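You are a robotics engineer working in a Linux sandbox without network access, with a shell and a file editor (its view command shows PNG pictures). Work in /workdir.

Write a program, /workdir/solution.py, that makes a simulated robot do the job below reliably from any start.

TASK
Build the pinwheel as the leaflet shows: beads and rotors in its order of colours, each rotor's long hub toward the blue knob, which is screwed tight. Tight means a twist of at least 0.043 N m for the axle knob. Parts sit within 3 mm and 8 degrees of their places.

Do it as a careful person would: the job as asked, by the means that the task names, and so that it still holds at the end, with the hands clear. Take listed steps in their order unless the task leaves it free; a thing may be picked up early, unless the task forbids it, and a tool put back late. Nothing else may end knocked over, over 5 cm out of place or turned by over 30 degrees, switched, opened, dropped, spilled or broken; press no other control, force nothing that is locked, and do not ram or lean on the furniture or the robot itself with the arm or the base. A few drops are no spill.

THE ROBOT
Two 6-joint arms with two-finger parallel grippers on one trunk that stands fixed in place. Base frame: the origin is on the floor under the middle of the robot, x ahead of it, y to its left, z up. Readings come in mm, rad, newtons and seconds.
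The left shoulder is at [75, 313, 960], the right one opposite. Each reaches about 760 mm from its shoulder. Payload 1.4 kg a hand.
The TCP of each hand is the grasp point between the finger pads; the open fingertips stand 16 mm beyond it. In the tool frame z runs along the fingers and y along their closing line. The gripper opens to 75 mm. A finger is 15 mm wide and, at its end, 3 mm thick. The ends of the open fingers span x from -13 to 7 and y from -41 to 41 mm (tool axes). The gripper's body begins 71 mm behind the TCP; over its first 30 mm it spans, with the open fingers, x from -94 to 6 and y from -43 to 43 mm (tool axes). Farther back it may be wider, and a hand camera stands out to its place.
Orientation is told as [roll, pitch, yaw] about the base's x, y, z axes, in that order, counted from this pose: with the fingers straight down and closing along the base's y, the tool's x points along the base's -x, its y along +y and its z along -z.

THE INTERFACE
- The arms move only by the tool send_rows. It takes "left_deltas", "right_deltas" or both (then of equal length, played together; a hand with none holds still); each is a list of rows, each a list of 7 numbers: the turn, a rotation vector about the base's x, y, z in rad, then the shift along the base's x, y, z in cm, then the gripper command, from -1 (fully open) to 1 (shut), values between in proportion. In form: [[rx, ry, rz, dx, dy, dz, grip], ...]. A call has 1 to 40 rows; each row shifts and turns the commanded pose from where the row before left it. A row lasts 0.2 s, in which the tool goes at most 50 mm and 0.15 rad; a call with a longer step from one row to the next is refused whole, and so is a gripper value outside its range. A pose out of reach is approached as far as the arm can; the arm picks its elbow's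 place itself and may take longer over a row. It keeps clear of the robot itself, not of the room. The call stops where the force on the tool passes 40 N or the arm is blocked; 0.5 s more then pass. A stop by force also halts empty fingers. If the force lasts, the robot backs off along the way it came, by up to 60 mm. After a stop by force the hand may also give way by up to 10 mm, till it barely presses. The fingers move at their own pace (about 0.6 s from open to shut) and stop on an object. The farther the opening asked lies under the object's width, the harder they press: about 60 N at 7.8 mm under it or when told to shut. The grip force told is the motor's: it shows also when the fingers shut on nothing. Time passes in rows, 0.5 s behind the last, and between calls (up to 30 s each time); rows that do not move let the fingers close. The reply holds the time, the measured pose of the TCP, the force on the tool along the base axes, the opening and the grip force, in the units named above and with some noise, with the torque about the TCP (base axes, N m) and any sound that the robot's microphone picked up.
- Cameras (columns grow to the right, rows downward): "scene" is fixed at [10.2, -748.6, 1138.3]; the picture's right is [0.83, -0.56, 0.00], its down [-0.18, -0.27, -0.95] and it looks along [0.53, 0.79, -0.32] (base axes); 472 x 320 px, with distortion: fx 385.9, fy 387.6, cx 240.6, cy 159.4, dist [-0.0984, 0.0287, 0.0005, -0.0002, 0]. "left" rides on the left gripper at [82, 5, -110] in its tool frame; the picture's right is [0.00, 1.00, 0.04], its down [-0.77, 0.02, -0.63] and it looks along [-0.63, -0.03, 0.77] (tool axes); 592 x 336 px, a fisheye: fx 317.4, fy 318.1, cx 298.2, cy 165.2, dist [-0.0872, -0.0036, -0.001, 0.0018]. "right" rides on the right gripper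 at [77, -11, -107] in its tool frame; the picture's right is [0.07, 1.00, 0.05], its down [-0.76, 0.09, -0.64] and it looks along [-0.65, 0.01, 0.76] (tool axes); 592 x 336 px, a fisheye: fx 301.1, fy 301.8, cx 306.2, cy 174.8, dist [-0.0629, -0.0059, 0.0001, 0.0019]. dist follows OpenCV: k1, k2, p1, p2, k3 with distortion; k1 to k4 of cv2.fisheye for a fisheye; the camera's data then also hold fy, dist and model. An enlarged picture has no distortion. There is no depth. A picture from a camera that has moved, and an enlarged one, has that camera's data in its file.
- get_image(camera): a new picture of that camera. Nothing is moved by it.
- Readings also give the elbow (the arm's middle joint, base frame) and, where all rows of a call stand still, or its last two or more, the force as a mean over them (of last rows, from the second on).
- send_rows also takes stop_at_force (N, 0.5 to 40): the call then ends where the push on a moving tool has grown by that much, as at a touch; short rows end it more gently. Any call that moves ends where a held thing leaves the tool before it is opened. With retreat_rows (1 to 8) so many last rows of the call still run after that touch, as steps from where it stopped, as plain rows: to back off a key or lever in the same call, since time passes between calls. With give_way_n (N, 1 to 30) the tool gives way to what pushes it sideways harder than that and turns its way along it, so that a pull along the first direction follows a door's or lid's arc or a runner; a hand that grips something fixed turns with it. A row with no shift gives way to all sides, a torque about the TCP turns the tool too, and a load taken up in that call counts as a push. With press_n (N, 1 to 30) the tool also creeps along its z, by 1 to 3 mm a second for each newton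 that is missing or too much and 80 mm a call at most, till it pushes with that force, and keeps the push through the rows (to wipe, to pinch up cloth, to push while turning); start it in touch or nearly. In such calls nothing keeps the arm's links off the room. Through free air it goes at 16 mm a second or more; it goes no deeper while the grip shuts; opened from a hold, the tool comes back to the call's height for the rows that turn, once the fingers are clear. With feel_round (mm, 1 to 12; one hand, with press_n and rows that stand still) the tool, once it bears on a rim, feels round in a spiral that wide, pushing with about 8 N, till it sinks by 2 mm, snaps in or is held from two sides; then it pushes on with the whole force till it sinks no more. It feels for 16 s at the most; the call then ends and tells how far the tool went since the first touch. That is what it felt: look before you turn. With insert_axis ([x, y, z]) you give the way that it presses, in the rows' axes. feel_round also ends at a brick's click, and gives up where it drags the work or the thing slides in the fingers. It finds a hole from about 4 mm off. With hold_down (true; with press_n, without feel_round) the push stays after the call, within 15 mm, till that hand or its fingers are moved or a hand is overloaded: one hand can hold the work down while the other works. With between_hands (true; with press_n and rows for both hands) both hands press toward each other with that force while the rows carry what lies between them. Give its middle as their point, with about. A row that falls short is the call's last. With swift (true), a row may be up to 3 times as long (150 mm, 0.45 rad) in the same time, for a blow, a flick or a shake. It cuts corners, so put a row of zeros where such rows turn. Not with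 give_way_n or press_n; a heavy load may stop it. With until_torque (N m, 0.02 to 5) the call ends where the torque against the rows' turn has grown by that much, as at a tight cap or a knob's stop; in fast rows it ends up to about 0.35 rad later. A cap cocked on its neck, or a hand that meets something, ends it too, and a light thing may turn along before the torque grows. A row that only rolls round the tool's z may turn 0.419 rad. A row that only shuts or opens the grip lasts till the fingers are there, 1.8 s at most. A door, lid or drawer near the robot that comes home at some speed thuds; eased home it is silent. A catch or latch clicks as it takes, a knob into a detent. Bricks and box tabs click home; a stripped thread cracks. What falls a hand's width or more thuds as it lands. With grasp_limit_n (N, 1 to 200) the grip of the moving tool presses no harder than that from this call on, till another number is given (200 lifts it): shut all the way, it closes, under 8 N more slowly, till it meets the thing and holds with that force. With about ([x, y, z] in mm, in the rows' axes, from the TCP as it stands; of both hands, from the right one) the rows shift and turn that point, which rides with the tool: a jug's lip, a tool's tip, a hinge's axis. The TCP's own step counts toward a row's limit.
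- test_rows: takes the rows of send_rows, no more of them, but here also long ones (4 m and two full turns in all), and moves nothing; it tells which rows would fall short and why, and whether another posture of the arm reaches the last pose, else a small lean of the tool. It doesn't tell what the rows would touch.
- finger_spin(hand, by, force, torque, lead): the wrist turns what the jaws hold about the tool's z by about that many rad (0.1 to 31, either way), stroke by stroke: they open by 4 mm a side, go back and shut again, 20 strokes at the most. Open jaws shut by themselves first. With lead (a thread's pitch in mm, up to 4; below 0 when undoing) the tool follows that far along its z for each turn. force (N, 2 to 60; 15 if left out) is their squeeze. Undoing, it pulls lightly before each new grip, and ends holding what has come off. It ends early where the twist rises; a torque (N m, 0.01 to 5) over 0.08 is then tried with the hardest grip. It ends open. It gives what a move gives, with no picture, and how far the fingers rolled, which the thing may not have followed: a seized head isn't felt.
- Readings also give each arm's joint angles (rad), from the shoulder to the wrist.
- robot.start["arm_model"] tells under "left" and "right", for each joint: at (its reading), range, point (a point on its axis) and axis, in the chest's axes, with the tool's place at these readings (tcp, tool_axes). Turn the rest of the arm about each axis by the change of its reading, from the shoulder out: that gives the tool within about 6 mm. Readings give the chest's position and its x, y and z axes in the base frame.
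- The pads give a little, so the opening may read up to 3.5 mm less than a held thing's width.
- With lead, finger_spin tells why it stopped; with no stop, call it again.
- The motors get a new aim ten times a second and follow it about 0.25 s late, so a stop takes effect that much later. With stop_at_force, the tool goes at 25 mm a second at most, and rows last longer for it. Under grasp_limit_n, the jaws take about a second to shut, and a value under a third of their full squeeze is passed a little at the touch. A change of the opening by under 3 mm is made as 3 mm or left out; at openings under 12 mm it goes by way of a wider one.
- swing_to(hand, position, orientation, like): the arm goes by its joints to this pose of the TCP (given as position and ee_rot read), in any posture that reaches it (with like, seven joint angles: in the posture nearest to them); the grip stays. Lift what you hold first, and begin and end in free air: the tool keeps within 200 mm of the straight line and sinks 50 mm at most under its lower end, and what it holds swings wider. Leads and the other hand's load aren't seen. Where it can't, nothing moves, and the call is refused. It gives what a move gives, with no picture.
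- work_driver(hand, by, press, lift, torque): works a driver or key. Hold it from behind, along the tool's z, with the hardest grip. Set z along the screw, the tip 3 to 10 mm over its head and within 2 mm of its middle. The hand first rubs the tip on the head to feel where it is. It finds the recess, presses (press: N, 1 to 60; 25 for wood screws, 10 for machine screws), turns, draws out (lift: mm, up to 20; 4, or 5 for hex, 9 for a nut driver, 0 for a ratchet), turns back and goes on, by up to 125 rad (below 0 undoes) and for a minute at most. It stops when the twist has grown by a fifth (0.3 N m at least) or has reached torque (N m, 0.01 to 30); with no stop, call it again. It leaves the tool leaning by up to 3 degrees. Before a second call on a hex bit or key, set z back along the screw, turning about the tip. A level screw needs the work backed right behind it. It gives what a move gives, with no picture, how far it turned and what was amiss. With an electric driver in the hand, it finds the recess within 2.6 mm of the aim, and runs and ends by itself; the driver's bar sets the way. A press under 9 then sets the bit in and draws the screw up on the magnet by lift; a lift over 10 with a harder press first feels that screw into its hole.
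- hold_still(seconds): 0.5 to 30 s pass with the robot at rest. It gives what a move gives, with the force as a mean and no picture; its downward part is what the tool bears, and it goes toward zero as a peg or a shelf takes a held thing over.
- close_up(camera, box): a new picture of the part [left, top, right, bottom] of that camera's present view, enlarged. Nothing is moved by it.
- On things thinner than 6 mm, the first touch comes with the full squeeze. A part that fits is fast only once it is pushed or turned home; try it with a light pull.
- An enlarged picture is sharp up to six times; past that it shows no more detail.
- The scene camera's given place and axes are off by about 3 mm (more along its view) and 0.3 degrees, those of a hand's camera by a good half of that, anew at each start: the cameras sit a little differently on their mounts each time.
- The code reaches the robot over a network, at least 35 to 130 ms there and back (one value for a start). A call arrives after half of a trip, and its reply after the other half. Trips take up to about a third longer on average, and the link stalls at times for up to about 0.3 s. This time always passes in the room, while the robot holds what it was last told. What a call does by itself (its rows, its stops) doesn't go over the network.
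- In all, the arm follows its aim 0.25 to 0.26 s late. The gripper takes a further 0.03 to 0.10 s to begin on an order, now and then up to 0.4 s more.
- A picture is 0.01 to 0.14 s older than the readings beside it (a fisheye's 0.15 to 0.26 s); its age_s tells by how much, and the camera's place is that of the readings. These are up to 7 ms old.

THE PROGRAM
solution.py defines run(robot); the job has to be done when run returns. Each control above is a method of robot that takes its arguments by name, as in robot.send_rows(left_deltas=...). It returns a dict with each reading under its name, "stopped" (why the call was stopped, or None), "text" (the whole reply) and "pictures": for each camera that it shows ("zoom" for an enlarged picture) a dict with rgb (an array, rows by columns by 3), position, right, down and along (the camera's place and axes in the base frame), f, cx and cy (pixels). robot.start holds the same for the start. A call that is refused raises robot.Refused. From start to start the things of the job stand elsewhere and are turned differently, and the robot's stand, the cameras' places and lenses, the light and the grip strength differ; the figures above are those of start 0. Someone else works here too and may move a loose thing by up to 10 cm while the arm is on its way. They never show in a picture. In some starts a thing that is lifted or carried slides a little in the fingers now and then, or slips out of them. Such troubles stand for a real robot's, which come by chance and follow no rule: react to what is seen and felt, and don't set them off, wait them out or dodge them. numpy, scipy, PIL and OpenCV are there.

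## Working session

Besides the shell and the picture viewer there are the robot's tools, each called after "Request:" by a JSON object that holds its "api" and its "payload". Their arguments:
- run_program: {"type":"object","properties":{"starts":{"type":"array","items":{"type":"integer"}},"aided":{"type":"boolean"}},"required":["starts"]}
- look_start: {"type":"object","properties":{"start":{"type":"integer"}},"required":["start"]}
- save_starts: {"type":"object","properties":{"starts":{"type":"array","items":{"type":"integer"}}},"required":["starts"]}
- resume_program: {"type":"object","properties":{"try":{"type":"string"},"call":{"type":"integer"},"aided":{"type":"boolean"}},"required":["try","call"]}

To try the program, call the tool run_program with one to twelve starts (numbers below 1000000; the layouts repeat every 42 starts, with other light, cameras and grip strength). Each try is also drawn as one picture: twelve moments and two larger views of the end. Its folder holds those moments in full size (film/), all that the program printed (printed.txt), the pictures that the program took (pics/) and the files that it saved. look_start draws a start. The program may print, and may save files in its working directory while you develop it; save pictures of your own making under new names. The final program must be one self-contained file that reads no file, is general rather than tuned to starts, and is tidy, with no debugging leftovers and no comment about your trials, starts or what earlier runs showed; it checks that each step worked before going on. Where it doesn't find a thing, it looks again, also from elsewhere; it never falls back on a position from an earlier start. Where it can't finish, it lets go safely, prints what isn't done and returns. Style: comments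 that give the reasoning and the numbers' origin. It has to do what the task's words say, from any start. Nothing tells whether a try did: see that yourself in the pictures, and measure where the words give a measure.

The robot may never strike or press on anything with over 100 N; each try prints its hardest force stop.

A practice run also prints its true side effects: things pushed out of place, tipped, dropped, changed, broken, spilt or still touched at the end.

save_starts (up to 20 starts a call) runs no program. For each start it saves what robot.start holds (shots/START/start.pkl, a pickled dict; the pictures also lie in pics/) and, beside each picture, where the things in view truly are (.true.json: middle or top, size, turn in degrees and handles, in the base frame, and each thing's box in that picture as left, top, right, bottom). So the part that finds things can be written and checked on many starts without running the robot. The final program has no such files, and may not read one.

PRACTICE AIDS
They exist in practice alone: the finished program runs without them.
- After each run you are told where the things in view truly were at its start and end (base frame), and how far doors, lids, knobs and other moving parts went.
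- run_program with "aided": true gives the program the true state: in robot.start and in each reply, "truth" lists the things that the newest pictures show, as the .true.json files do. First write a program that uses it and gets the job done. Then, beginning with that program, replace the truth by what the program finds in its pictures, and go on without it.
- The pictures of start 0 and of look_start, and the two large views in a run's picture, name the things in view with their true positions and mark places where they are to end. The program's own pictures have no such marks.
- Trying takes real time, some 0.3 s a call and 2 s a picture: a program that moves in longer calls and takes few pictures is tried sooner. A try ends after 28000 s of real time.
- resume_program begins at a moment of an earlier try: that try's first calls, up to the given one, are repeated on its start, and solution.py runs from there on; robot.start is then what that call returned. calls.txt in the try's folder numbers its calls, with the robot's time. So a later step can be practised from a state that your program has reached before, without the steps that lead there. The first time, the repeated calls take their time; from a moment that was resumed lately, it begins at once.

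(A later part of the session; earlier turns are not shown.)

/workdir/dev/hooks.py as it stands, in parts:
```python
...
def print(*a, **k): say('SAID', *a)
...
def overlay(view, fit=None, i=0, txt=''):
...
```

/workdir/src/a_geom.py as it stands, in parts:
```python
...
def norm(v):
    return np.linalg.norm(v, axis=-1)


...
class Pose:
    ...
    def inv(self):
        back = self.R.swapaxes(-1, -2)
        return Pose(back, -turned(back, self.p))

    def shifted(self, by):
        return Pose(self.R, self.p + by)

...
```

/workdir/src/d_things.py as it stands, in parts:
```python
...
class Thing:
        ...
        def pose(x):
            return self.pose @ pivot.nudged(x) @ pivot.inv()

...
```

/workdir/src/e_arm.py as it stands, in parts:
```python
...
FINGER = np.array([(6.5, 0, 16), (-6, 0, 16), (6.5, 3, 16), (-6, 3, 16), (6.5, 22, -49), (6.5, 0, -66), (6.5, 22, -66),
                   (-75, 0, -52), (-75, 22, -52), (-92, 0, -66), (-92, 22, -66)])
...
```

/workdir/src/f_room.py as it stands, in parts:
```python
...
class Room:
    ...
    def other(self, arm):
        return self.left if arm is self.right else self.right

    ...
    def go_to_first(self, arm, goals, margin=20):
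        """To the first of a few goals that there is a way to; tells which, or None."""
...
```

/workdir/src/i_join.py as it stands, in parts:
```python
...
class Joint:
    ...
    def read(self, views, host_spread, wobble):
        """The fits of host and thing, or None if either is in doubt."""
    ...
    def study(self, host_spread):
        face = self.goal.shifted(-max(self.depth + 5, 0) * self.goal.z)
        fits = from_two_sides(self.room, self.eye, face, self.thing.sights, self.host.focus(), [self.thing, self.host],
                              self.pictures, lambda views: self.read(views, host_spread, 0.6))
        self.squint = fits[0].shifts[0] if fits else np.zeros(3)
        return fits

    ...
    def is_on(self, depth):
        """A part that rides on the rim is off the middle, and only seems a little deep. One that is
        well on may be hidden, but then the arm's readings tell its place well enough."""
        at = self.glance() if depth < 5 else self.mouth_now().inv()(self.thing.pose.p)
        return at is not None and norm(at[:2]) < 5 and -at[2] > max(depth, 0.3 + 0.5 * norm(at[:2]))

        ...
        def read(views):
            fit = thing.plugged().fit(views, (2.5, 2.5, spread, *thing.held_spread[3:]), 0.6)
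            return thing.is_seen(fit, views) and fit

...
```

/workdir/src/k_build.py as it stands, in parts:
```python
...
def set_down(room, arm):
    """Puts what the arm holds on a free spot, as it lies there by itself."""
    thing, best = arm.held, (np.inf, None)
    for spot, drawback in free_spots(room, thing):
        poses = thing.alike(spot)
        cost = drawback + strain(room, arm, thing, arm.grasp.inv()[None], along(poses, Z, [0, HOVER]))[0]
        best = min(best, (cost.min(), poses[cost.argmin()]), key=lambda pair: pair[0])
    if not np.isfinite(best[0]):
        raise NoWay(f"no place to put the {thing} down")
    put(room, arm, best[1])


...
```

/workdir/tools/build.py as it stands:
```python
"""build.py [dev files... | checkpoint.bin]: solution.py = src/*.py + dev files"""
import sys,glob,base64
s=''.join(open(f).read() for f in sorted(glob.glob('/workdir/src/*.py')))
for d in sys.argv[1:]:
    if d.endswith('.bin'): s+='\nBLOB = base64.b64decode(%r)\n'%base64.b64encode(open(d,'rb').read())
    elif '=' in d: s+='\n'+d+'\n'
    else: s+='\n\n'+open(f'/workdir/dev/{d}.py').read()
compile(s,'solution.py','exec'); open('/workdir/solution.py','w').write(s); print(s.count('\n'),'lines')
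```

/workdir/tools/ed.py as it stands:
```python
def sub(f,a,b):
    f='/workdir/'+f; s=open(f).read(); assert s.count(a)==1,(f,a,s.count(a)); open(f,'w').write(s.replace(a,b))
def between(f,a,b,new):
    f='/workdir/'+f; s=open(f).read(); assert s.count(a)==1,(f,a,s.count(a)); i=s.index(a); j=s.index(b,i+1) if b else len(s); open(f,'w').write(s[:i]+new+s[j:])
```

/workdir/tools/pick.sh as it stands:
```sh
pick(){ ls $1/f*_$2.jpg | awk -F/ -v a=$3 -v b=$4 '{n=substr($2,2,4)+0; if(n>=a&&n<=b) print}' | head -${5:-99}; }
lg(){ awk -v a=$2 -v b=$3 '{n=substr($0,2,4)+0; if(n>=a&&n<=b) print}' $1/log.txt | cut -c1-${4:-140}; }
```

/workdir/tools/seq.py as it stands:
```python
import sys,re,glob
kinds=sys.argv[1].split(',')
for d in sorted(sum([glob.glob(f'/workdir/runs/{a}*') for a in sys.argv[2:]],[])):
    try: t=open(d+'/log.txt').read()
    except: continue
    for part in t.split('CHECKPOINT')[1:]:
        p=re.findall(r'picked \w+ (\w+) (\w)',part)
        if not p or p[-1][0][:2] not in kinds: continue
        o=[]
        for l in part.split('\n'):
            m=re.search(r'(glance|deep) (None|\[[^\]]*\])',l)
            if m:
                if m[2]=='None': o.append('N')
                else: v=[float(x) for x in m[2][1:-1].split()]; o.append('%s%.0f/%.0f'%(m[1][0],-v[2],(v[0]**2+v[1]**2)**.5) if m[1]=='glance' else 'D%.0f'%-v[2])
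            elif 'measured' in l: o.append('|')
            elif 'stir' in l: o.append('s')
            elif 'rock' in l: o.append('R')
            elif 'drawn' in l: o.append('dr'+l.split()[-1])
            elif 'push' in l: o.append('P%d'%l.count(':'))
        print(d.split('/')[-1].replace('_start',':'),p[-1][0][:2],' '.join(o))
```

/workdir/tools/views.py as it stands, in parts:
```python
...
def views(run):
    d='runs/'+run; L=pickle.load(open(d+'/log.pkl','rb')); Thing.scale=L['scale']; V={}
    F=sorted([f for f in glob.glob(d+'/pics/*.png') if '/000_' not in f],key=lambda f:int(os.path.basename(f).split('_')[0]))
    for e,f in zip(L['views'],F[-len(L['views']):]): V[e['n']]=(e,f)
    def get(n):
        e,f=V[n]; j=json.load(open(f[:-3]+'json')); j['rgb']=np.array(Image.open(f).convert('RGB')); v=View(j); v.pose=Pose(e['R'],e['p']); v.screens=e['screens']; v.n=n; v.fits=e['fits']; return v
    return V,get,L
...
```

```bash
cd /workdir && cat > /tmp/e4.py <<'EOF'
exec(open('/workdir/tools/ed.py').read())
f='src/i_join.py'
sub(f,'''        face = self.goal.shifted(-max(self.depth + 5, 0) * self.goal.z)
''','''        fingertips = self.goal.inv()(self.arm.pose(FINGER[:2]))[:, 2].min()
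        face = self.goal.shifted(min(fingertips - 11, 0) * self.goal.z)     # or they would block every view
''')
sub(f,'norm(at[:2]) < 5 and','norm(at[:2]) < 8 and')
sub('src/k_build.py','''    thing, best = arm.held, (np.inf, None)
''','''    thing, other, best = arm.held, room.other(arm), (np.inf, None)
    room.go_to_first(other, [other.rest])
''')
EOF
python /tmp/e4.py; python tools/build.py hooks full; cat tools/dry.py | head -60; OMP_NUM_THREADS=1 python tools/dry.py 0 4 2>&1 | tail -8
```

```text
2331 lines
"""kinematic dry run of the planners"""
exec(open('/workdir/tools/lib.py').read())
import traceback
def layout(n, seed=0):
    T=[]
    for c in ('scene','left','right'):
        j=json.load(open(f'/workdir/shots/{n}/pics/000_{c}.true.json'))
        for t in (j if isinstance(j,list) else j['things']):
            if not any(t['name']==o['name'] and norm(np.subtract(t['centre'],o['centre']))<8 for o in T): T.append(t)
    for f in glob.glob(f'/workdir/runs/0[34]*_start{n}/log.pkl'):
        L=pickle.load(open(f,'rb'))
        for v in L.get('views',[]):
            for t in v.get('truth') or []:
                if sum(t['name']==o['name'] for o in T)<{'large bead':3,'pinwheel rotor':3,'axle spacer':2}.get(t['name'],1) and not any(t['name']==o['name'] and norm(np.subtract(t['centre'],o['centre']))<8 for o in T): T.append(t)
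    room=Room(Fake(n)); Thing.scale=1.0
    f=[t for t in T if t['name']=='pinwheel foot'][0]
    foot=Foot(Pose(rot(Z,f['yaw']*DEG),[*f['centre'][:2],f['foot_top_z'][1]])); room.table=foot.pose.p[2]-Foot.height
    room.built=[foot]; room.things=[foot]+truth_things(room,foot,T)
    if not room.all(Leaflet):
        a,b=room.all(Tray); d=unit((a.pose.p-b.pose.p)*np.sign(a.pose.p[1]-b.pose.p[1])); R=rot(Z,heading(d)-np.pi/2)
        room.things.append(Leaflet(Pose(R,[*foot.pose.p[:2],room.table])@Pose(p=(175,20,0))))
    for b,c in zip(room.all(Bead),('green','white','orange')): b.colour=c
    if seed:
        r=np.random.default_rng(seed*100+n); mid=Pose(p=foot.pose.p*[1,1,0])
        to=np.array([r.uniform(380,600),r.uniform(-165,95),0])
        M=Pose(rot(Z,r.uniform(-6,6)*DEG),mid.p+0.6*(to-mid.p))@mid.inv()
        for t in room.things: t.pose=M@t.pose
        foot.pose=foot.pose@Pose(rot(Z,r.uniform(0,np.pi/2)))
        for a in room.arms: a.set_errors(r.normal(size=17)*Calibration.ARM*0.8)
    return room
LOG=[]
def _send(self,aims,**o):
    self.read=self.aim=np.clip(aims[-1],LOW,HIGH); self.bias=0*self.bias
    self.width=self.opening if self.opening>0 else NEXT[0].width-1
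    self.moment=-0.2*self.pose.z
    if self.held: self.held.pose=self.pose@self.grasp
    if 'until_torque' in o: return 'torque'
Arm.send=_send; LAG*=0; PLAY*=0
Seating.push=lambda s,depth,most: s.arm.slide(s.tool(depth)) or True
NEXT=[None]; _pick=pick
def pick(room,thing,a,b):
    NEXT[0]=thing; r=_pick(room,thing,a,b); LOG.append('%s%.1f'%(r[0].side[0],a.to(b))); return r
class FV:
    screens=[]
    def amended(s,*a): return s
def _picture(self,around=None,margin=6):
    v=FV(); v.screens=[]; v.pose=self.pose@self.mount; return v
Arm.picture=_picture
class FF: pass
def _fit(self,views,spread,wobble=0.0,**k):
    f=FF(); f.pose=self.pose; f.share=1; f.shares=[1]*len(views); f.shifts=[np.zeros(3)]*len(views); f.x=np.zeros(9); f.spread=np.zeros(9); f.views=views; return f
Thing.fit=_fit; Turned.is_seen=Thing.is_seen
def _engage(self):
    self.measure(); self.run_up(3); a=self.arc(); LOG.append('arc %d %d'%(a[0]/DEG,a[1]/DEG)); return 0.0
Screwing.engage=_engage
def steps_of(room):
    foot, stick, block, knob = (room.all(kind)[0] for kind in (Foot, Stick, Block, Knob))
    beads=room.all(Bead); rotors=sorted(room.all(Rotor),key=lambda r:-r.span); first,last=room.all(Spacer)
    steps = [(stick, foot, STICK_DEPTH)]+[(bead, stick, Stick.height - STICK_DEPTH - i * Bead.height) for i, bead in enumerate(beads)]+[(block, stick, BLOCK_DEPTH)]
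    depth = Block.shaft
0 0 [577.  -6.] ok 34s |sti l1.7 l1.8 |bea l4.4 |bea l3.9 |bea l3.8 |blo l1.2 r3.6 |spa l1.3 r3.2 |rot r3.2 |rot r3.4 |rot r3.0 |spa l3.7 r4.3 |kno r3.2 arc -65 115
4 0 [524.  51.] ok 34s |sti l2.8 |bea l2.7 |bea l2.5 |bea l2.3 |blo l0.9 r3.3 |spa l1.3 r2.8 |rot r3.4 |rot r2.1 |rot r2.3 |spa l1.2 r4.0 |kno r4.3 arc -14 115
```

Request:
{"api": "run_program", "payload": {"starts": [46,48,50,51,55,56,57,58,59,61,84,102]}}

```text
start 46: the program ran to its end; ended at 1556 s after 648 calls; force stops 0; side effects: none; picture: runs/051_start46/film.png
truly, at the start (base frame, mm): pinwheel foot middle [524.0, 51.0, 759.0], turned 148.0 degrees; square stick middle [447.0, 201.0, 761.0], turned 89.0 degrees; axle block middle [470.0, 267.0, 763.0], turned -93.0 degrees; pinwheel rotor middle [611.0, -199.0, 761.0], turned -46.0 degrees; large bead middle [653.0, 364.0, 758.0], turned 50.0 degrees; pinwheel rotor middle [472.0, -254.0, 761.0], turned 136.0 degrees; large bead middle [387.0, 458.0, 758.0], turned 19.0 degrees; pinwheel rotor middle [484.0, -138.0, 761.0], turned 148.0 degrees; large bead middle [477.0, 469.0, 758.0], turned -113.0 degrees; axle spacer middle [364.0, 288.0, 753.0], turned -25.0 degrees; axle spacer middle [363.0, 250.0, 753.0], turned 15.0 degrees; axle knob middle [634.0, -292.0, 755.0], turned -82.0 degrees; stick parts tray middle [465.0, 292.0, 754.0], turned -93.0 degrees; rotor tray middle [558.0, -243.0, 751.0], turned -91.0 degrees
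truly, at the end (base frame, mm): pinwheel foot middle [524.0, 51.0, 759.0], turned 148.0 degrees; square stick middle [524.0, 49.0, 841.0], turned 58.0 degrees; axle block middle [497.0, 4.0, 926.0], turned -32.0 degrees; pinwheel rotor middle [506.0, 18.0, 929.0], turned 151.0 degrees; large bead middle [524.0, 50.0, 846.0], turned 13.0 degrees; pinwheel rotor middle [493.0, -3.0, 928.0], turned -28.0 degrees; large bead middle [524.0, 50.0, 817.0], turned -103.0 degrees; pinwheel rotor middle [479.0, -24.0, 927.0], turned -28.0 degrees; large bead middle [524.0, 50.0, 788.0], turned 163.0 degrees; axle spacer middle [470.0, -39.0, 926.0], turned 146.0 degrees; axle knob middle [464.0, -48.0, 926.0], turned 151.0 degrees; stick parts tray middle [465.0, 292.0, 754.0], turned -93.0 degrees; rotor tray middle [558.0, -243.0, 751.0], turned -91.0 degrees
truly, parts that move: brown carton back bottom flap turns from 90 (shut) to 0 (open) degrees: 0 at the start, 0 to 0 on the way, 0 at the end
[647 1551] SAID The pinwheel is built and its knob is tight.

start 48: the program ran to its end; ended at 1899 s after 802 calls; force stops 0; side effects: none; picture: runs/051_start48/film.png
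truly, at the start (base frame, mm): pinwheel foot middle [553.0, -158.0, 747.0], turned -84.0 degrees; square stick middle [528.0, 5.0, 747.0], turned 97.0 degrees; axle block middle [505.0, 89.0, 751.0], turned -66.0 degrees; pinwheel rotor middle [515.0, -352.0, 749.0], turned 35.0 degrees; large bead middle [690.0, 176.0, 746.0], turned -150.0 degrees; pinwheel rotor middle [385.0, -504.0, 749.0], turned -55.0 degrees; large bead middle [552.0, 285.0, 746.0], turned -25.0 degrees; pinwheel rotor middle [373.0, -317.0, 749.0], turned 144.0 degrees; large bead middle [421.0, 297.0, 746.0], turned 3.0 degrees; axle spacer middle [503.0, 37.0, 741.0], turned 50.0 degrees; axle spacer middle [373.0, 98.0, 736.0], turned 180.0 degrees; axle knob middle [570.0, -444.0, 743.0], turned -75.0 degrees; stick parts tray middle [519.0, 107.0, 742.0], turned -93.0 degrees; rotor tray middle [464.0, -415.0, 739.0], turned -92.0 degrees
truly, at the end (base frame, mm): pinwheel foot middle [552.0, -158.0, 747.0], turned -84.0 degrees; square stick middle [551.0, -159.0, 830.0], turned -84.0 degrees; axle block middle [499.0, -166.0, 916.0], turned -84.0 degrees; pinwheel rotor middle [515.0, -164.0, 920.0], turned 92.0 degrees; large bead middle [551.0, -159.0, 835.0], turned -132.0 degrees; pinwheel rotor middle [491.0, -166.0, 918.0], turned -82.0 degrees; large bead middle [552.0, -158.0, 806.0], turned -81.0 degrees; pinwheel rotor middle [466.0, -169.0, 917.0], turned -82.0 degrees; large bead middle [553.0, -158.0, 777.0], turned -129.0 degrees; axle spacer middle [449.0, -171.0, 916.0], turned 124.0 degrees; axle knob middle [437.0, -172.0, 916.0], turned 100.0 degrees; rotor tray middle [464.0, -415.0, 739.0], turned -92.0 degrees; stick parts tray middle [519.0, 107.0,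 742.0], turned -93.0 degrees
[583 1237] SAID the yellow spacer isn't where it was; starting that step afresh
[801 1892] SAID The pinwheel is built and its knob is tight.

start 50: the program ran to its end; ended at 1621 s after 681 calls; force stops 0; side effects: none; picture: runs/051_start50/film.png
truly, at the start (base frame, mm): pinwheel foot middle [571.0, -159.0, 758.0], turned -23.0 degrees; square stick middle [462.0, -7.0, 759.0], turned 79.0 degrees; axle block middle [479.0, 72.0, 763.0], turned -92.0 degrees; pinwheel rotor middle [479.0, -412.0, 760.0], turned -60.0 degrees; large bead middle [575.0, 130.0, 763.0], turned -14.0 degrees; pinwheel rotor middle [317.0, -511.0, 760.0], turned 8.0 degrees; large bead middle [510.0, 266.0, 757.0], turned 1.0 degrees; pinwheel rotor middle [358.0, -378.0, 760.0], turned 160.0 degrees; large bead middle [449.0, 280.0, 757.0], turned 55.0 degrees; axle spacer middle [372.0, 46.0, 752.0], turned -123.0 degrees; axle spacer middle [404.0, 171.0, 752.0], turned 37.0 degrees; axle knob middle [506.0, -560.0, 754.0], turned -66.0 degrees; rotor tray middle [418.0, -443.0, 749.0], turned -103.0 degrees; stick parts tray middle [473.0, 97.0, 753.0], turned -92.0 degrees
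truly, at the end (base frame, mm): pinwheel foot middle [571.0, -159.0, 758.0], turned -23.0 degrees; square stick middle [571.0, -161.0, 844.0], turned -113.0 degrees; axle block middle [550.0, -212.0, 933.0], turned -23.0 degrees; pinwheel rotor middle [557.0, -196.0, 936.0], turned 159.0 degrees; large bead middle [572.0, -161.0, 849.0], turned -75.0 degrees; pinwheel rotor middle [547.0, -220.0, 935.0], turned 153.0 degrees; large bead middle [572.0, -160.0, 819.0], turned -134.0 degrees; pinwheel rotor middle [536.0, -244.0, 933.0], turned -23.0 degrees; large bead middle [571.0, -160.0, 789.0], turned -169.0 degrees; axle spacer middle [529.0, -260.0, 933.0], turned 154.0 degrees; axle knob middle [525.0, -270.0, 933.0], turned 156.0 degrees; rotor tray middle [418.0, -443.0, 749.0], turned -103.0 degrees; stick parts tray middle [473.0, 97.0, 753.0], turned -92.0 degrees
[680 1616] SAID The pinwheel is built and its knob is tight.

start 51: the program ran to its end; ended at 1625 s after 796 calls; force stops 0; side effects: none; picture: runs/051_start51/film.png
truly, at the start (base frame, mm): pinwheel foot middle [560.0, -10.0, 756.0], turned -159.0 degrees; square stick middle [448.0, 166.0, 758.0], turned -97.0 degrees; axle block middle [424.0, 236.0, 760.0], turned -103.0 degrees; pinwheel rotor middle [506.0, -226.0, 758.0], turned 169.0 degrees; large bead middle [520.0, 288.0, 760.0], turned -46.0 degrees; pinwheel rotor middle [400.0, -365.0, 758.0], turned 51.0 degrees; large bead middle [453.0, 340.0, 760.0], turned -61.0 degrees; pinwheel rotor middle [371.0, -236.0, 758.0], turned 64.0 degrees; large bead middle [419.0, 430.0, 755.0], turned -176.0 degrees; axle spacer middle [355.0, 305.0, 750.0], turned -11.0 degrees; axle spacer middle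 [323.0, 210.0, 750.0], turned 165.0 degrees; axle knob middle [522.0, -345.0, 752.0], turned -135.0 degrees; stick parts tray middle [431.0, 252.0, 750.0], turned -88.0 degrees; rotor tray middle [462.0, -280.0, 748.0], turned -77.0 degrees
truly, at the end (base frame, mm): pinwheel foot middle [560.0, -10.0, 756.0], turned -159.0 degrees; square stick middle [559.0, -9.0, 842.0], turned -69.0 degrees; axle block middle [539.0, 42.0, 931.0], turned -159.0 degrees; pinwheel rotor middle [545.0, 25.0, 934.0], turned 25.0 degrees; large bead middle [559.0, -9.0, 847.0], turned -71.0 degrees; pinwheel rotor middle [536.0, 49.0, 933.0], turned -158.0 degrees; large bead middle [559.0, -10.0, 817.0], turned -62.0 degrees; pinwheel rotor middle [527.0, 73.0, 931.0], turned -156.0 degrees; large bead middle [559.0, -10.0, 787.0], turned 151.0 degrees; axle spacer middle [552.0, 9.0, 935.0], turned 22.0 degrees; axle spacer middle [520.0, 90.0, 930.0], turned 14.0 degrees; axle knob middle [514.0, 105.0, 930.0], turned -155.0 degrees; rotor tray middle [462.0, -280.0, 748.0], turned -77.0 degrees; stick parts tray middle [433.0, 253.0, 750.0], turned -89.0 degrees
[376  787] SAID the brown block isn't where it was; starting that step afresh
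[795 1618] SAID The pinwheel isn't finished: the blue knob isn't home. Fitted so far: wooden stick, green bead, white bead, orange bead, brown block, yellow spacer, orange rotor, white rotor, green rotor, yellow spacer; all other parts are still to be fitted.

start 55: the program ran to its end; ended at 1753 s after 710 calls; force stops 0; side effects: none; picture: runs/051_start55/film.png
truly, at the start (base frame, mm): pinwheel foot middle [459.0, -72.0, 748.0], turned -82.0 degrees; square stick middle [419.0, 102.0, 747.0], turned 93.0 degrees; axle block middle [431.0, 186.0, 751.0], turned 120.0 degrees; pinwheel rotor middle [444.0, -280.0, 750.0], turned 149.0 degrees; large bead middle [586.0, 213.0, 747.0], turned -96.0 degrees; pinwheel rotor middle [299.0, -408.0, 750.0], turned -149.0 degrees; large bead middle [428.0, 388.0, 747.0], turned 94.0 degrees; pinwheel rotor middle [339.0, -225.0, 750.0], turned 61.0 degrees; large bead middle [388.0, 315.0, 751.0], turned -46.0 degrees; axle spacer middle [337.0, 168.0, 742.0], turned -77.0 degrees; axle spacer middle [282.0, 213.0, 737.0], turned 139.0 degrees; axle knob middle [507.0, -442.0, 744.0], turned -21.0 degrees; stick parts tray middle [431.0, 206.0, 742.0], turned -96.0 degrees; rotor tray middle [383.0, -320.0, 740.0], turned -94.0 degrees
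truly, at the end (base frame, mm): pinwheel foot middle [459.0, -72.0, 748.0], turned -82.0 degrees; square stick middle [459.0, -74.0, 829.0], turned 98.0 degrees; axle block middle [467.0, -125.0, 913.0], turned 8.0 degrees; pinwheel rotor middle [465.0, -109.0, 916.0], turned -7.0 degrees; large bead middle [459.0, -74.0, 833.0], turned -171.0 degrees; pinwheel rotor middle [468.0, -134.0, 915.0], turned -175.0 degrees; large bead middle [459.0, -73.0, 805.0], turned -59.0 degrees; pinwheel rotor middle [472.0, -158.0, 913.0], turned 171.0 degrees; large bead middle [460.0, -73.0, 777.0], turned -179.0 degrees; axle spacer middle [474.0, -174.0, 912.0], turned -146.0 degrees; axle knob middle [475.0, -185.0, 912.0], turned -174.0 degrees; rotor tray middle [383.0, -320.0, 740.0], turned -94.0 degrees; stick parts tray middle [431.0, 206.0, 742.0], turned -96.0 degrees
[709 1749] SAID The pinwheel is built and its knob is tight.

start 56: the program ran to its end; ended at 1667 s after 689 calls; force stops 0; side effects: none; picture: runs/051_start56/film.png
truly, at the start (base frame, mm): pinwheel foot middle [399.0, -72.0, 749.0], turned -38.0 degrees; square stick middle [351.0, 112.0, 751.0], turned 97.0 degrees; axle block middle [349.0, 178.0, 754.0], turned -83.0 degrees; pinwheel rotor middle [453.0, -252.0, 751.0], turned -74.0 degrees; large bead middle [475.0, 372.0, 748.0], turned 7.0 degrees; pinwheel rotor middle [446.0, -387.0, 751.0], turned 130.0 degrees; large bead middle [346.0, 279.0, 753.0], turned -72.0 degrees; pinwheel rotor middle [348.0, -288.0, 751.0], turned 71.0 degrees; large bead middle [309.0, 374.0, 748.0], turned 105.0 degrees; axle spacer middle [223.0, 254.0, 743.0], turned 26.0 degrees; axle spacer middle [270.0, 128.0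, 743.0], turned 100.0 degrees; axle knob middle [537.0, -369.0, 745.0], turned -121.0 degrees; stick parts tray middle [339.0, 203.0, 743.0], turned -83.0 degrees; rotor tray middle [423.0, -315.0, 741.0], turned -76.0 degrees; pinwheel leaflet middle [685.0, 27.0, 866.0], turned -76.0 degrees
truly, at the end (base frame, mm): pinwheel foot middle [396.0, -69.0, 749.0], turned -39.0 degrees; square stick middle [396.0, -71.0, 833.0], turned 51.0 degrees; axle block middle [363.0, -114.0, 921.0], turned -39.0 degrees; pinwheel rotor middle [374.0, -101.0, 925.0], turned -41.0 degrees; large bead middle [396.0, -71.0, 838.0], turned -85.0 degrees; pinwheel rotor middle [358.0, -121.0, 923.0], turned -55.0 degrees; large bead middle [396.0, -70.0, 809.0], turned -40.0 degrees; pinwheel rotor middle [342.0, -141.0, 922.0], turned -51.0 degrees; large bead middle [396.0, -70.0, 779.0], turned -25.0 degrees; axle spacer middle [331.0, -154.0, 921.0], turned 141.0 degrees; axle knob middle [324.0, -163.0, 921.0], turned -39.0 degrees; rotor tray middle [423.0, -315.0, 741.0], turned -76.0 degrees; stick parts tray middle [338.0, 203.0, 743.0], turned -83.0 degrees
[488 1052] SAID the yellow spacer isn't where it was; starting that step afresh
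[688 1660] SAID The pinwheel is built and its knob is tight.

start 57: the program ran to its end; ended at 2387 s after 1082 calls; force stops 0; side effects: none; picture: runs/051_start57/film.png
truly, at the start (base frame, mm): pinwheel foot middle [451.0, -118.0, 746.0], turned -157.0 degrees; square stick middle [388.0, 49.0, 748.0], turned 84.0 degrees; axle block middle [390.0, 115.0, 750.0], turned -97.0 degrees; pinwheel rotor middle [380.0, -338.0, 748.0], turned -16.0 degrees; large bead middle [586.0, 217.0, 745.0], turned -57.0 degrees; pinwheel rotor middle [274.0, -443.0, 748.0], turned 32.0 degrees; large bead middle [433.0, 300.0, 745.0], turned -41.0 degrees; pinwheel rotor middle [260.0, -323.0, 748.0], turned -168.0 degrees; large bead middle [352.0, 324.0, 745.0], turned 86.0 degrees; axle spacer middle [320.0, 83.0, 740.0], turned -155.0 degrees; axle spacer middle [324.0, 206.0, 740.0], turned -85.0 degrees; axle knob middle [478.0, -448.0, 742.0], turned 28.0 degrees; stick parts tray middle [387.0, 139.0, 740.0], turned -97.0 degrees; rotor tray middle [345.0, -394.0, 738.0], turned -87.0 degrees; pinwheel leaflet middle [693.0, -100.0, 863.0], turned -96.0 degrees
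truly, at the end (base frame, mm): pinwheel foot middle [451.0, -118.0, 746.0], turned -157.0 degrees; square stick middle [450.0, -119.0, 831.0], turned 23.0 degrees; axle block middle [400.0, -140.0, 919.0], turned -67.0 degrees; pinwheel rotor middle [415.0, -134.0, 922.0], turned 113.0 degrees; large bead middle [450.0, -119.0, 836.0], turned -113.0 degrees; pinwheel rotor middle [391.0, -144.0, 921.0], turned 134.0 degrees; large bead middle [451.0, -119.0, 806.0], turned -66.0 degrees; pinwheel rotor middle [368.0, -153.0, 919.0], turned -67.0 degrees; large bead middle [451.0, -119.0, 777.0], turned -28.0 degrees; axle spacer middle [431.0, -127.0, 923.0], turned -46.0 degrees; axle spacer middle [352.0, -160.0, 918.0], turned -67.0 degrees; axle knob middle [341.0, -165.0, 918.0], turned 36.0 degrees; rotor tray middle [345.0, -394.0, 738.0], turned -87.0 degrees; stick parts tray middle [387.0, 139.0, 740.0], turned -96.0 degrees
[878 1805] SAID the knob doesn't catch the thread; starting that step afresh
[1081 2382] SAID The pinwheel is built and its knob is tight.

start 58: the program ran to its end; ended at 1736 s after 798 calls; force stops 0; side effects: none; picture: runs/051_start58/film.png
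truly, at the start (base frame, mm): pinwheel foot middle [478.0, 0.0, 751.0], turned 163.0 degrees; square stick middle [461.0, 167.0, 754.0], turned 111.0 degrees; axle block middle [444.0, 216.0, 757.0], turned -72.0 degrees; pinwheel rotor middle [522.0, -209.0, 753.0], turned -111.0 degrees; large bead middle [590.0, 351.0, 750.0], turned -14.0 degrees; pinwheel rotor middle [410.0, -386.0, 753.0], turned 94.0 degrees; large bead middle [444.0, 321.0, 756.0], turned -102.0 degrees; pinwheel rotor middle [397.0, -188.0, 753.0], turned -117.0 degrees; large bead middle [441.0, 407.0, 750.0], turned -178.0 degrees; axle spacer middle [430.0, 241.0, 746.0], turned 135.0 degrees; axle spacer middle [303.0, 165.0, 740.0], turned -87.0 degrees; axle knob middle [612.0, -370.0, 748.0], turned 168.0 degrees; rotor tray middle [484.0, -294.0, 743.0], turned -84.0 degrees; stick parts tray middle [431.0, 236.0, 747.0], turned -72.0 degrees
truly, at the end (base frame, mm): pinwheel foot middle [478.0, 0.0, 751.0], turned 163.0 degrees; square stick middle [477.0, -1.0, 833.0], turned 163.0 degrees; axle block middle [462.0, -51.0, 919.0], turned -17.0 degrees; pinwheel rotor middle [467.0, -35.0, 922.0], turned -21.0 degrees; large bead middle [478.0, 0.0, 838.0], turned 27.0 degrees; pinwheel rotor middle [459.0, -58.0, 920.0], turned -178.0 degrees; large bead middle [478.0, 0.0, 809.0], turned -61.0 degrees; pinwheel rotor middle [452.0, -82.0, 919.0], turned -19.0 degrees; large bead middle [478.0, 0.0, 781.0], turned -166.0 degrees; axle spacer middle [447.0, -99.0, 918.0], turned 1.0 degrees; axle knob middle [612.0, -370.0, 748.0], turned 168.0 degrees; rotor tray middle [484.0, -294.0, 743.0], turned -84.0 degrees; stick parts tray middle [431.0, 235.0, 747.0], turned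 -72.0 degrees
[583 1251] SAID the yellow spacer isn't where it was; starting that step afresh
[653 1410] SAID the blue knob isn't where it was; starting that step afresh
[671 1448] SAID the blue knob isn't where it was; starting that step afresh
[689 1487] SAID the blue knob isn't where it was; starting that step afresh
[709 1535] SAID the blue knob isn't where it was; starting that step afresh
[729 1576] SAID the blue knob isn't where it was; starting that step afresh
[747 1620] SAID the blue knob isn't where it was; starting that step afresh
[765 1659] SAID the blue knob isn't where it was; starting that step afresh
[783 1706] SAID the blue knob isn't where it was; starting that step afresh
[797 1730] SAID The pinwheel isn't finished: the blue knob couldn't be fitted. Fitted so far: wooden stick, green bead, white bead, orange bead, brown block, yellow spacer, orange rotor, white rotor, green rotor, yellow spacer; all other parts are still to be fitted.

start 59: the program ran to its end; ended at 1659 s after 679 calls; force stops 0; side effects: none; picture: runs/051_start59/film.png
truly, at the start (base frame, mm): pinwheel foot middle [503.0, 67.0, 750.0], turned 95.0 degrees; square stick middle [492.0, 257.0, 754.0], turned 106.0 degrees; axle block middle [454.0, 331.0, 757.0], turned 89.0 degrees; pinwheel rotor middle [588.0, -119.0, 752.0], turned -44.0 degrees; large bead middle [557.0, 394.0, 754.0], turned 171.0 degrees; pinwheel rotor middle [481.0, -238.0, 752.0], turned 156.0 degrees; large bead middle [371.0, 512.0, 749.0], turned 28.0 degrees; pinwheel rotor middle [468.0, -94.0, 752.0], turned -122.0 degrees; large bead middle [304.0, 503.0, 749.0], turned -24.0 degrees; axle spacer middle [392.0, 293.0, 745.0], turned 18.0 degrees; axle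 spacer middle [359.0, 327.0, 745.0], turned -140.0 degrees; axle knob middle [678.0, -240.0, 746.0], turned -133.0 degrees; stick parts tray middle [460.0, 355.0, 746.0], turned -75.0 degrees; rotor tray middle [556.0, -150.0, 742.0], turned -79.0 degrees
truly, at the end (base frame, mm): pinwheel foot middle [503.0, 67.0, 750.0], turned 95.0 degrees; square stick middle [504.0, 66.0, 831.0], turned -175.0 degrees; axle block middle [510.0, 14.0, 916.0], turned 5.0 degrees; pinwheel rotor middle [508.0, 30.0, 919.0], turned -175.0 degrees; large bead middle [504.0, 66.0, 836.0], turned -177.0 degrees; pinwheel rotor middle [510.0, 6.0, 918.0], turned 5.0 degrees; large bead middle [503.0, 67.0, 808.0], turned -50.0 degrees; pinwheel rotor middle [513.0, -19.0, 917.0], turned 3.0 degrees; large bead middle [503.0, 67.0, 779.0], turned 3.0 degrees; axle spacer middle [514.0, -35.0, 916.0], turned -178.0 degrees; axle spacer middle [507.0, 47.0, 920.0], turned 1.0 degrees; axle knob middle [515.0, -46.0, 916.0], turned 13.0 degrees; stick parts tray middle [460.0, 355.0, 746.0], turned -75.0 degrees; rotor tray middle [556.0, -150.0, 742.0], turned -79.0 degrees
[678 1654] SAID The pinwheel is built and its knob is tight.

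start 61: the program ran to its end; ended at 1168 s after 548 calls; force stops 0; side effects: none; picture: runs/051_start61/film.png
truly, at the start (base frame, mm): pinwheel foot middle [461.0, 12.0, 762.0], turned -25.0 degrees; square stick middle [425.0, 148.0, 764.0], turned 83.0 degrees; axle block middle [438.0, 208.0, 766.0], turned -97.0 degrees; pinwheel rotor middle [479.0, -245.0, 764.0], turned -148.0 degrees; large bead middle [516.0, 270.0, 766.0], turned 177.0 degrees; pinwheel rotor middle [353.0, -379.0, 764.0], turned -145.0 degrees; large bead middle [438.0, 411.0, 761.0], turned -38.0 degrees; pinwheel rotor middle [308.0, -277.0, 765.0], turned -68.0 degrees; large bead middle [315.0, 415.0, 761.0], turned 137.0 degrees; axle spacer middle [358.0, 231.0, 756.0], turned 66.0 degrees; axle spacer middle [341.0, 203.0, 756.0], turned 65.0 degrees; axle knob middle [430.0, -424.0, 758.0], turned 139.0 degrees; stick parts tray middle [435.0, 232.0, 757.0], turned -97.0 degrees; rotor tray middle [410.0, -304.0, 754.0], turned -91.0 degrees
truly, at the end (base frame, mm): pinwheel foot middle [459.0, 13.0, 762.0], turned -26.0 degrees; square stick middle [459.0, 12.0, 845.0], turned 64.0 degrees; axle block middle [436.0, -35.0, 932.0], turned -26.0 degrees; pinwheel rotor middle [479.0, -245.0, 764.0], turned -148.0 degrees; large bead middle [459.0, 13.0, 850.0], turned -177.0 degrees; pinwheel rotor middle [353.0, -379.0, 764.0], turned -145.0 degrees; large bead middle [459.0, 13.0, 821.0], turned -128.0 degrees; pinwheel rotor middle [368.0, -246.0, 764.0], turned -75.0 degrees; large bead middle [460.0, 13.0, 792.0], turned 132.0 degrees; axle spacer middle [442.0, -23.0, 934.0], turned 154.0 degrees; axle spacer middle [341.0, 203.0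, 756.0], turned 65.0 degrees; axle knob middle [430.0, -424.0, 758.0], turned 139.0 degrees; rotor tray middle [410.0, -304.0, 754.0], turned -91.0 degrees; stick parts tray middle [435.0, 232.0, 757.0], turned -97.0 degrees
[506 1078] SAID the yellow spacer isn't seen on the brown block; starting that step afresh
[547 1164] SAID The pinwheel isn't finished: the yellow spacer is nowhere to be seen. Fitted so far: wooden stick, green bead, white bead, orange bead, brown block; all other parts are still to be fitted.

start 84: the program ran to its end; ended at 1851 s after 786 calls; force stops 0; side effects: none; picture: runs/051_start84/film.png
truly, at the start (base frame, mm): pinwheel foot middle [577.0, -6.0, 760.0], turned -73.0 degrees; square stick middle [519.0, 155.0, 761.0], turned 106.0 degrees; axle block middle [531.0, 223.0, 763.0], turned -85.0 degrees; pinwheel rotor middle [563.0, -191.0, 763.0], turned 127.0 degrees; large bead middle [682.0, 378.0, 759.0], turned 26.0 degrees; pinwheel rotor middle [450.0, -318.0, 763.0], turned 27.0 degrees; large bead middle [543.0, 331.0, 764.0], turned 100.0 degrees; pinwheel rotor middle [414.0, -187.0, 763.0], turned 144.0 degrees; large bead middle [535.0, 425.0, 759.0], turned -146.0 degrees; axle spacer middle [489.0, 265.0, 754.0], turned 93.0 degrees; axle spacer middle [415.0, 263.0, 754.0], turned 145.0 degrees; axle knob middle [570.0, -360.0, 757.0], turned -179.0 degrees; rotor tray middle [518.0, -262.0, 752.0], turned -84.0 degrees; stick parts tray middle [523.0, 246.0, 754.0], turned -85.0 degrees
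truly, at the end (base frame, mm): pinwheel foot middle [577.0, -6.0, 760.0], turned -73.0 degrees; square stick middle [576.0, -6.0, 844.0], turned -73.0 degrees; axle block middle [524.0, -21.0, 931.0], turned -73.0 degrees; pinwheel rotor middle [540.0, -17.0, 935.0], turned -69.0 degrees; large bead middle [576.0, -7.0, 849.0], turned -25.0 degrees; pinwheel rotor middle [516.0, -24.0, 933.0], turned -74.0 degrees; large bead middle [576.0, -7.0, 820.0], turned 105.0 degrees; pinwheel rotor middle [491.0, -31.0, 932.0], turned -69.0 degrees; large bead middle [576.0, -7.0, 790.0], turned 169.0 degrees; axle spacer middle [475.0, -36.0, 931.0], turned -58.0 degrees; axle spacer middle [557.0, -12.0, 936.0], turned -73.0 degrees; axle knob middle [464.0, -39.0, 931.0], turned -77.0 degrees; rotor tray middle [518.0, -261.0, 752.0], turned -84.0 degrees; stick parts tray middle [524.0, 245.0, 754.0], turned -85.0 degrees
[401  820] SAID the brown block has turned too far in the fingers; starting that step afresh
[785 1845] SAID The pinwheel is built and its knob is tight.

start 102: the program ran to its end; ended at 4525 s after 2506 calls; force stops 0; side effects: none; picture: runs/051_start102/film.png
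truly, at the start (base frame, mm): pinwheel foot middle [512.0, 55.0, 753.0], turned 167.0 degrees; square stick middle [460.0, 211.0, 756.0], turned 100.0 degrees; axle block middle [473.0, 275.0, 758.0], turned -80.0 degrees; pinwheel rotor middle [577.0, -154.0, 755.0], turned -80.0 degrees; large bead middle [614.0, 418.0, 752.0], turned 161.0 degrees; pinwheel rotor middle [484.0, -306.0, 755.0], turned 112.0 degrees; large bead middle [387.0, 462.0, 752.0], turned 55.0 degrees; pinwheel rotor middle [441.0, -160.0, 755.0], turned -6.0 degrees; large bead middle [391.0, 391.0, 757.0], turned 41.0 degrees; axle spacer middle [325.0, 201.0, 742.0], turned -51.0 degrees; axle spacer middle [392.0, 243.0, 747.0], turned -135.0 degrees; axle knob middle [659.0, -249.0, 750.0], turned 133.0 degrees; stick parts tray middle [462.0, 298.0, 748.0], turned -80.0 degrees; rotor tray middle [552.0, -215.0, 746.0], turned -80.0 degrees
truly, at the end (base frame, mm): pinwheel foot middle [512.0, 55.0, 753.0], turned 167.0 degrees; square stick middle [512.0, 53.0, 833.0], turned 167.0 degrees; axle block middle [501.0, 3.0, 916.0], turned -13.0 degrees; pinwheel rotor middle [502.0, 8.0, 918.0], turned -172.0 degrees; large bead middle [512.0, 54.0, 837.0], turned 166.0 degrees; pinwheel rotor middle [497.0, -16.0, 917.0], turned -172.0 degrees; large bead middle [512.0, 55.0, 810.0], turned 77.0 degrees; pinwheel rotor middle [491.0, -40.0, 916.0], turned 168.0 degrees; large bead middle [512.0, 55.0, 782.0], turned -79.0 degrees; axle spacer middle [733.0, -273.0, 742.0], turned 175.0 degrees; axle spacer middle [506.0, 23.0, 919.0], turned 171.0 degrees; axle knob middle [440.0, -42.0, 745.0], turned 40.0 degrees; stick parts tray middle [462.0, 298.0, 748.0], turned -80.0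 degrees; rotor tray middle [552.0, -215.0, 746.0], turned -80.0 degrees
[869 1660] SAID the knob doesn't catch the thread; starting that step afresh
[1153 2146] SAID the blue knob isn't seen on the brown block; starting that step afresh
[1507 2746] SAID the knob doesn't catch the thread; starting that step afresh
[1879 3371] SAID the knob doesn't catch the thread; starting that step afresh
[2012 3609] SAID the blue knob has turned too far in the fingers; starting that step afresh
[2257 4025] SAID the blue knob has turned too far in the fingers; starting that step afresh
[2416 4311] SAID the blue knob isn't seen at the brown block; starting that step afresh
[2490 4477] SAID the blue knob isn't seen on the brown block; starting that step afresh
[2505 4517] SAID The pinwheel isn't finished: the blue knob couldn't be fitted. Fitted so far: wooden stick, green bead, white bead, orange bead, brown block, yellow spacer, orange rotor, white rotor, green rotor, yellow spacer; all other parts are still to be fitted.
```

```bash
cd /workdir; python tools/seq.py sp,ro,kn 051 | cut -c1-230; source tools/pick.sh; cd runs; awk '/CHECKPOINT s5/{p=1} p' 051_start102/log.txt | cut -c1-170 | head -48
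```

```text
051:102 sp | g3/1 D18
051:102 ro | g3/1 D19
051:102 ro | g4/1 D10 D18
051:102 ro | g2/1 D10 D19
051:102 sp | g5/2 D19
051:102 kn | dr0.0 | dr-3.0 | dr0.0 | dr0.0 | dr0.0 | dr0.0 | dr0.0 | dr0.0 | dr0.0 | dr0.0 | dr0.0 | dr0.0 | dr0.5 | dr0.0 | dr-1.0 | dr-0.5 | dr0.5 | dr-0.5 | dr0.0 | dr-3.5 | dr3.0 | dr-3.0 | dr3.5 | dr0.0 | dr0.0 | dr0.0 | dr-
051:46 sp | g1/4 s g6/1 D17
051:46 ro | g3/1 D17
051:46 ro | g2/1 D18
051:46 ro | g3/2 D18
051:46 sp | g3/2 D19
051:46 kn | dr9.5
051:48 sp | g2/5 s g3/1 D20
051:48 ro | g3/1 D18
051:48 ro | g3/1 D9 D17
051:48 ro | g3/4 D17
051:48 sp | g4/1 D9 D18
051:48 kn | dr0.0 | dr6.0
051:50 sp | g-0/2 s g5/2 D16
051:50 ro | g2/2 D18
051:50 ro | g3/1 D18
051:50 ro | g4/2 D19
051:50 sp | g4/9 s g4/4 D17
051:50 kn | dr8.0
051:51 sp | g3/0 D11 D17
051:51 ro | g3/1 D18
051:51 ro | g4/1 D18
051:51 ro | g4/1 D19
051:51 sp | g2/4 s g6/2 D11 D17
051:51 kn | dr0.0 | dr0.0 | dr9.5
051:55 sp | g-0/2 s g3/3 D16
051:55 ro | g4/2 D18
051:55 ro | g3/0 D18
051:55 ro | g2/1 D11 D19
051:55 sp | g4/1 D11 D20
051:55 kn | dr8.5
051:56 sp | g4/1 D19
051:56 ro | g4/1 D18
051:56 ro | g4/2 D18
051:56 ro | g4/1 D23
051:56 sp | g3/2 D18
051:56 kn | dr8.0
051:57 sp | g0/2 s g10/2 D17
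051:57 ro | g2/1 D11 D18
051:57 ro | g3/1 D10 D17
051:57 ro | g4/0 D10 D17
051:57 sp | g0/0 s g0/1 | g2/6 s g4/4 D18
051:57 kn | dr0.5 | dr0.0 | dr-0.5 | dr0.5 | dr0.0 | dr0.0 | dr0.5 | dr0.0 | dr0.5 | dr0.0 | dr0.0 | dr0.5 | dr0.0 | dr-3.0 | dr2.5 | dr-2.0 | dr9.5
051:58 sp | g4/2 D17
051:58 ro | g3/3 D9 D18
051:58 ro | g3/1 D17
051:58 ro | g3/3 D9 D18
051:58 sp | g2/3 D10 D18
051:59 sp | g-0/2 s g4/1 D18
051:59 ro | g3/1 D10 D18
051:59 ro | g3/1 D10 D20
051:59 ro | g3/2 D10 D18
051:59 sp | g2/1 D18
051:59 kn | dr8.5
051:61 sp | g1/2 D19
051:84 sp | g3/5 D16
051:84 ro | g4/6 D18
051:84 ro | g4/2 D19
051:84 ro | g5/0 D20
051:84 sp | g1/2 s g4/4 D9 D18
051:84 kn | dr6.5
[376  780] CHECKPOINT s5
[389  799] picked yellow spacer right [-8.3  0.  16.6] [ 0.7  0.  -0.7] w 13.5 14.8 cost 4.5
[397  821]   measured host [-0.1  0.9  0.3] [-0.2 -0.4  0.2] grasp [-1.3  0.1 -0.8] [ 0.3 -1.1 -0.3]
[405  830]   glance [-0.6 -0.8 -3.4] believed [-0.1 -0.4 -2.8]
[408  833]   deep [  0.4   0.1 -17.7] believed [  0.6   1.3 -18.8]
[416  857]   inspected yellow spacer 99.7861532749558 [  1.6  -3.2 -99.8] want 98.6
[416  857] CHECKPOINT s6
[424  870] picked orange rotor right [ 4.5  0.  30.2] [-0.4  0.  -0.9] w 16.7 18.6 cost 2.5
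[433  892]   measured host [ 0.4 -0.2  0.6] [-0.5  0.9 -0.4] grasp [ 1.3 -0.6 -2. ] [-0.4  0.2 -0.2]
[441  900]   glance [ 0.9 -0.5 -2.6] believed [ 0.4  0.1 -2.5]
[444  904]   deep [  1.   -5.6 -19. ] believed [  0.3  -0.4 -17.7]
[452  924]   inspected orange rotor 86.66676957644746 [ -2.4   1.3 -86.7] want 89.9
[452  924] CHECKPOINT s7
[461  940] picked white rotor right [ 2.7  0.  30.3] [-0.2  0.  -1. ] w 16.6 18.6 cost 2.3
[469  958]   measured host [-0.2 -0.  -0.5] [ 0.6 -0.6  0.3] grasp [-2.5 -0.8 -1.6] [-0.2 -0.5 -0.1]
[478  968]   glance [-0.5  0.3 -4.2] believed [ 0.3  0.3 -4. ]
[481  972]   deep [-1.8  0.6 -9.6] believed [  0.3   0.4 -16.5]
[485  987]   deep [ -1.5   0.5 -18.4] believed [ -1.3   1.  -17.7]
[493 1011]   inspected white rotor 62.86404396690257 [ -1.4   0.4 -62.9] want 67.6
[493 1011] CHECKPOINT s8
[506 1036] picked green rotor right [ 2.2  0.  30.1] [-0.2  0.  -1. ] w 16.4 18.6 cost 2.3
[517 1060]   measured host [ 0.1 -1.1 -0.7] [ 0.3 -0.1  0.2] grasp [-2.2 -1.4 -1.4] [-0.  -0.1 -0. ]
[525 1068]   glance [-0.7 -0.2 -2.2] believed [-1.1  1.2 -3. ]
[528 1073]   deep [-0.1  1.  -9.8] believed [ -0.1   1.2 -17.4]
[532 1088]   deep [  0.9  -0.  -19.4] believed [ -0.6   0.8 -18.2]
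[540 1112]   inspected green rotor 43.04337739738226 [ -3.3   0.6 -43. ] want 42.7
[540 1112] CHECKPOINT s9
[548 1130] picked yellow spacer right [-9.1 -0.  16.9] [ 0.8 -0.  -0.7] w 13.9 14.8 cost 5.5
[556 1152]   measured host [-0.3  0.4 -1.6] [ 0.6 -0.1  0.3] grasp [-3.7 -0.6 -0.9] [-0.1 -0.4  0.2]
[571 1178]   glance [ 0.6  1.5 -5.3] believed [-0.6  1.6 -3.9]
[574 1182]   deep [  1.2   0.3 -18.9] believed [  0.4   1.1 -18.8]
[582 1201]   inspected yellow spacer 18.74948503101892 [ -0.7  -1.  -18.7] want 17.8
[582 1201] CHECKPOINT s10
[589 1216] picked blue knob right [-5.2 -0.  18.5] [ 0.6 -0.  -0.8] w 22.9 24.9 cost 1.1
[605 1244] picked blue knob right [ 2.1 -0.  18.9] [-0.2 -0.  -1. ] w 23.0 24.9 cost 3.0
[614 1262]   measured host [-0.3 -0.2  0.4] [-0.1 -0.4 -0.4] grasp [ 1.4 -1.1 -1.7] [ 0.7 -0.   0.2]
[627 1280]   drawn 0.0
[636 1296]   measured host [-0.3 -2.2  4.5] [-1.7  0.2  0.6] grasp [-2.   2.2  1.1] [-0.3 -0.3 -0.1]
[649 1315]   drawn -3.0
[659 1331]   measured host [ 0.8  0.8 -0.8] [-0.1  0.4  0.3] grasp [ 2.6 -2.3 -1.3] [0.1 0.5 0. ]
[672 1349]   drawn 0.0
[681 1365]   measured host [-2.5  0.7 -0.7] [ 0.3 -0.3 -0.7] grasp [-0.   0.6 -0.2] [0.4 0.1 0.1]
[693 1382]   drawn 0.0
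[702 1398]   measured host [-0.2  1.1  0.5] [-0.6  0.2 -1.4] grasp [-0.   0.5  0.6] [-0.4 -0.1 -0.1]
[715 1415]   drawn 0.0
[725 1432]   measured host [-0.2 -0.7  0. ] [0.1 0.2 0.1] grasp [-0.1 -0.3 -0.5] [0. 0. 0.]
[737 1448]   drawn 0.0
[746 1465]   measured host [-0.8 -0.4 -0.3] [ 0.3 -0.2  0.1] grasp [ 0.1  0.3 -1. ] [0.1 0.  0. ]
```

```bash
cd /workdir && cat > tools/raw.py <<'EOF'
"""raw.py RUN cols size n n n... : montage of the raw pictures of those calls (a-b for a range)"""
__name__='x'; exec(open('/workdir/tools/views.py').read())
run,cols,size=sys.argv[1],int(sys.argv[2]),int(sys.argv[3]); V,get,L=views(run); ns=[]
for a in sys.argv[4:]:
    lo,hi=(list(map(int,a.split('-')))*2)[:2]; ns+=[n for n in V if lo<=n<=hi]
ims=[cv2.resize(overlay(get(n),None,0,str(n)),(size,size),interpolation=cv2.INTER_AREA) for n in ns]
cv2.imwrite('/tmp/m.jpg',np.vstack([np.hstack((ims+[ims[0]*0]*cols)[k:k+cols]) for k in range(0,len(ims),cols)])[...,::-1]); print(ns)
EOF
python tools/raw.py 051_start102 6 290 606-672
```

```text
[610, 611, 613, 614, 615, 616, 626, 627, 632, 633, 635, 636, 637, 638, 648, 649, 655, 656, 658, 659, 660, 661, 671, 672]
```

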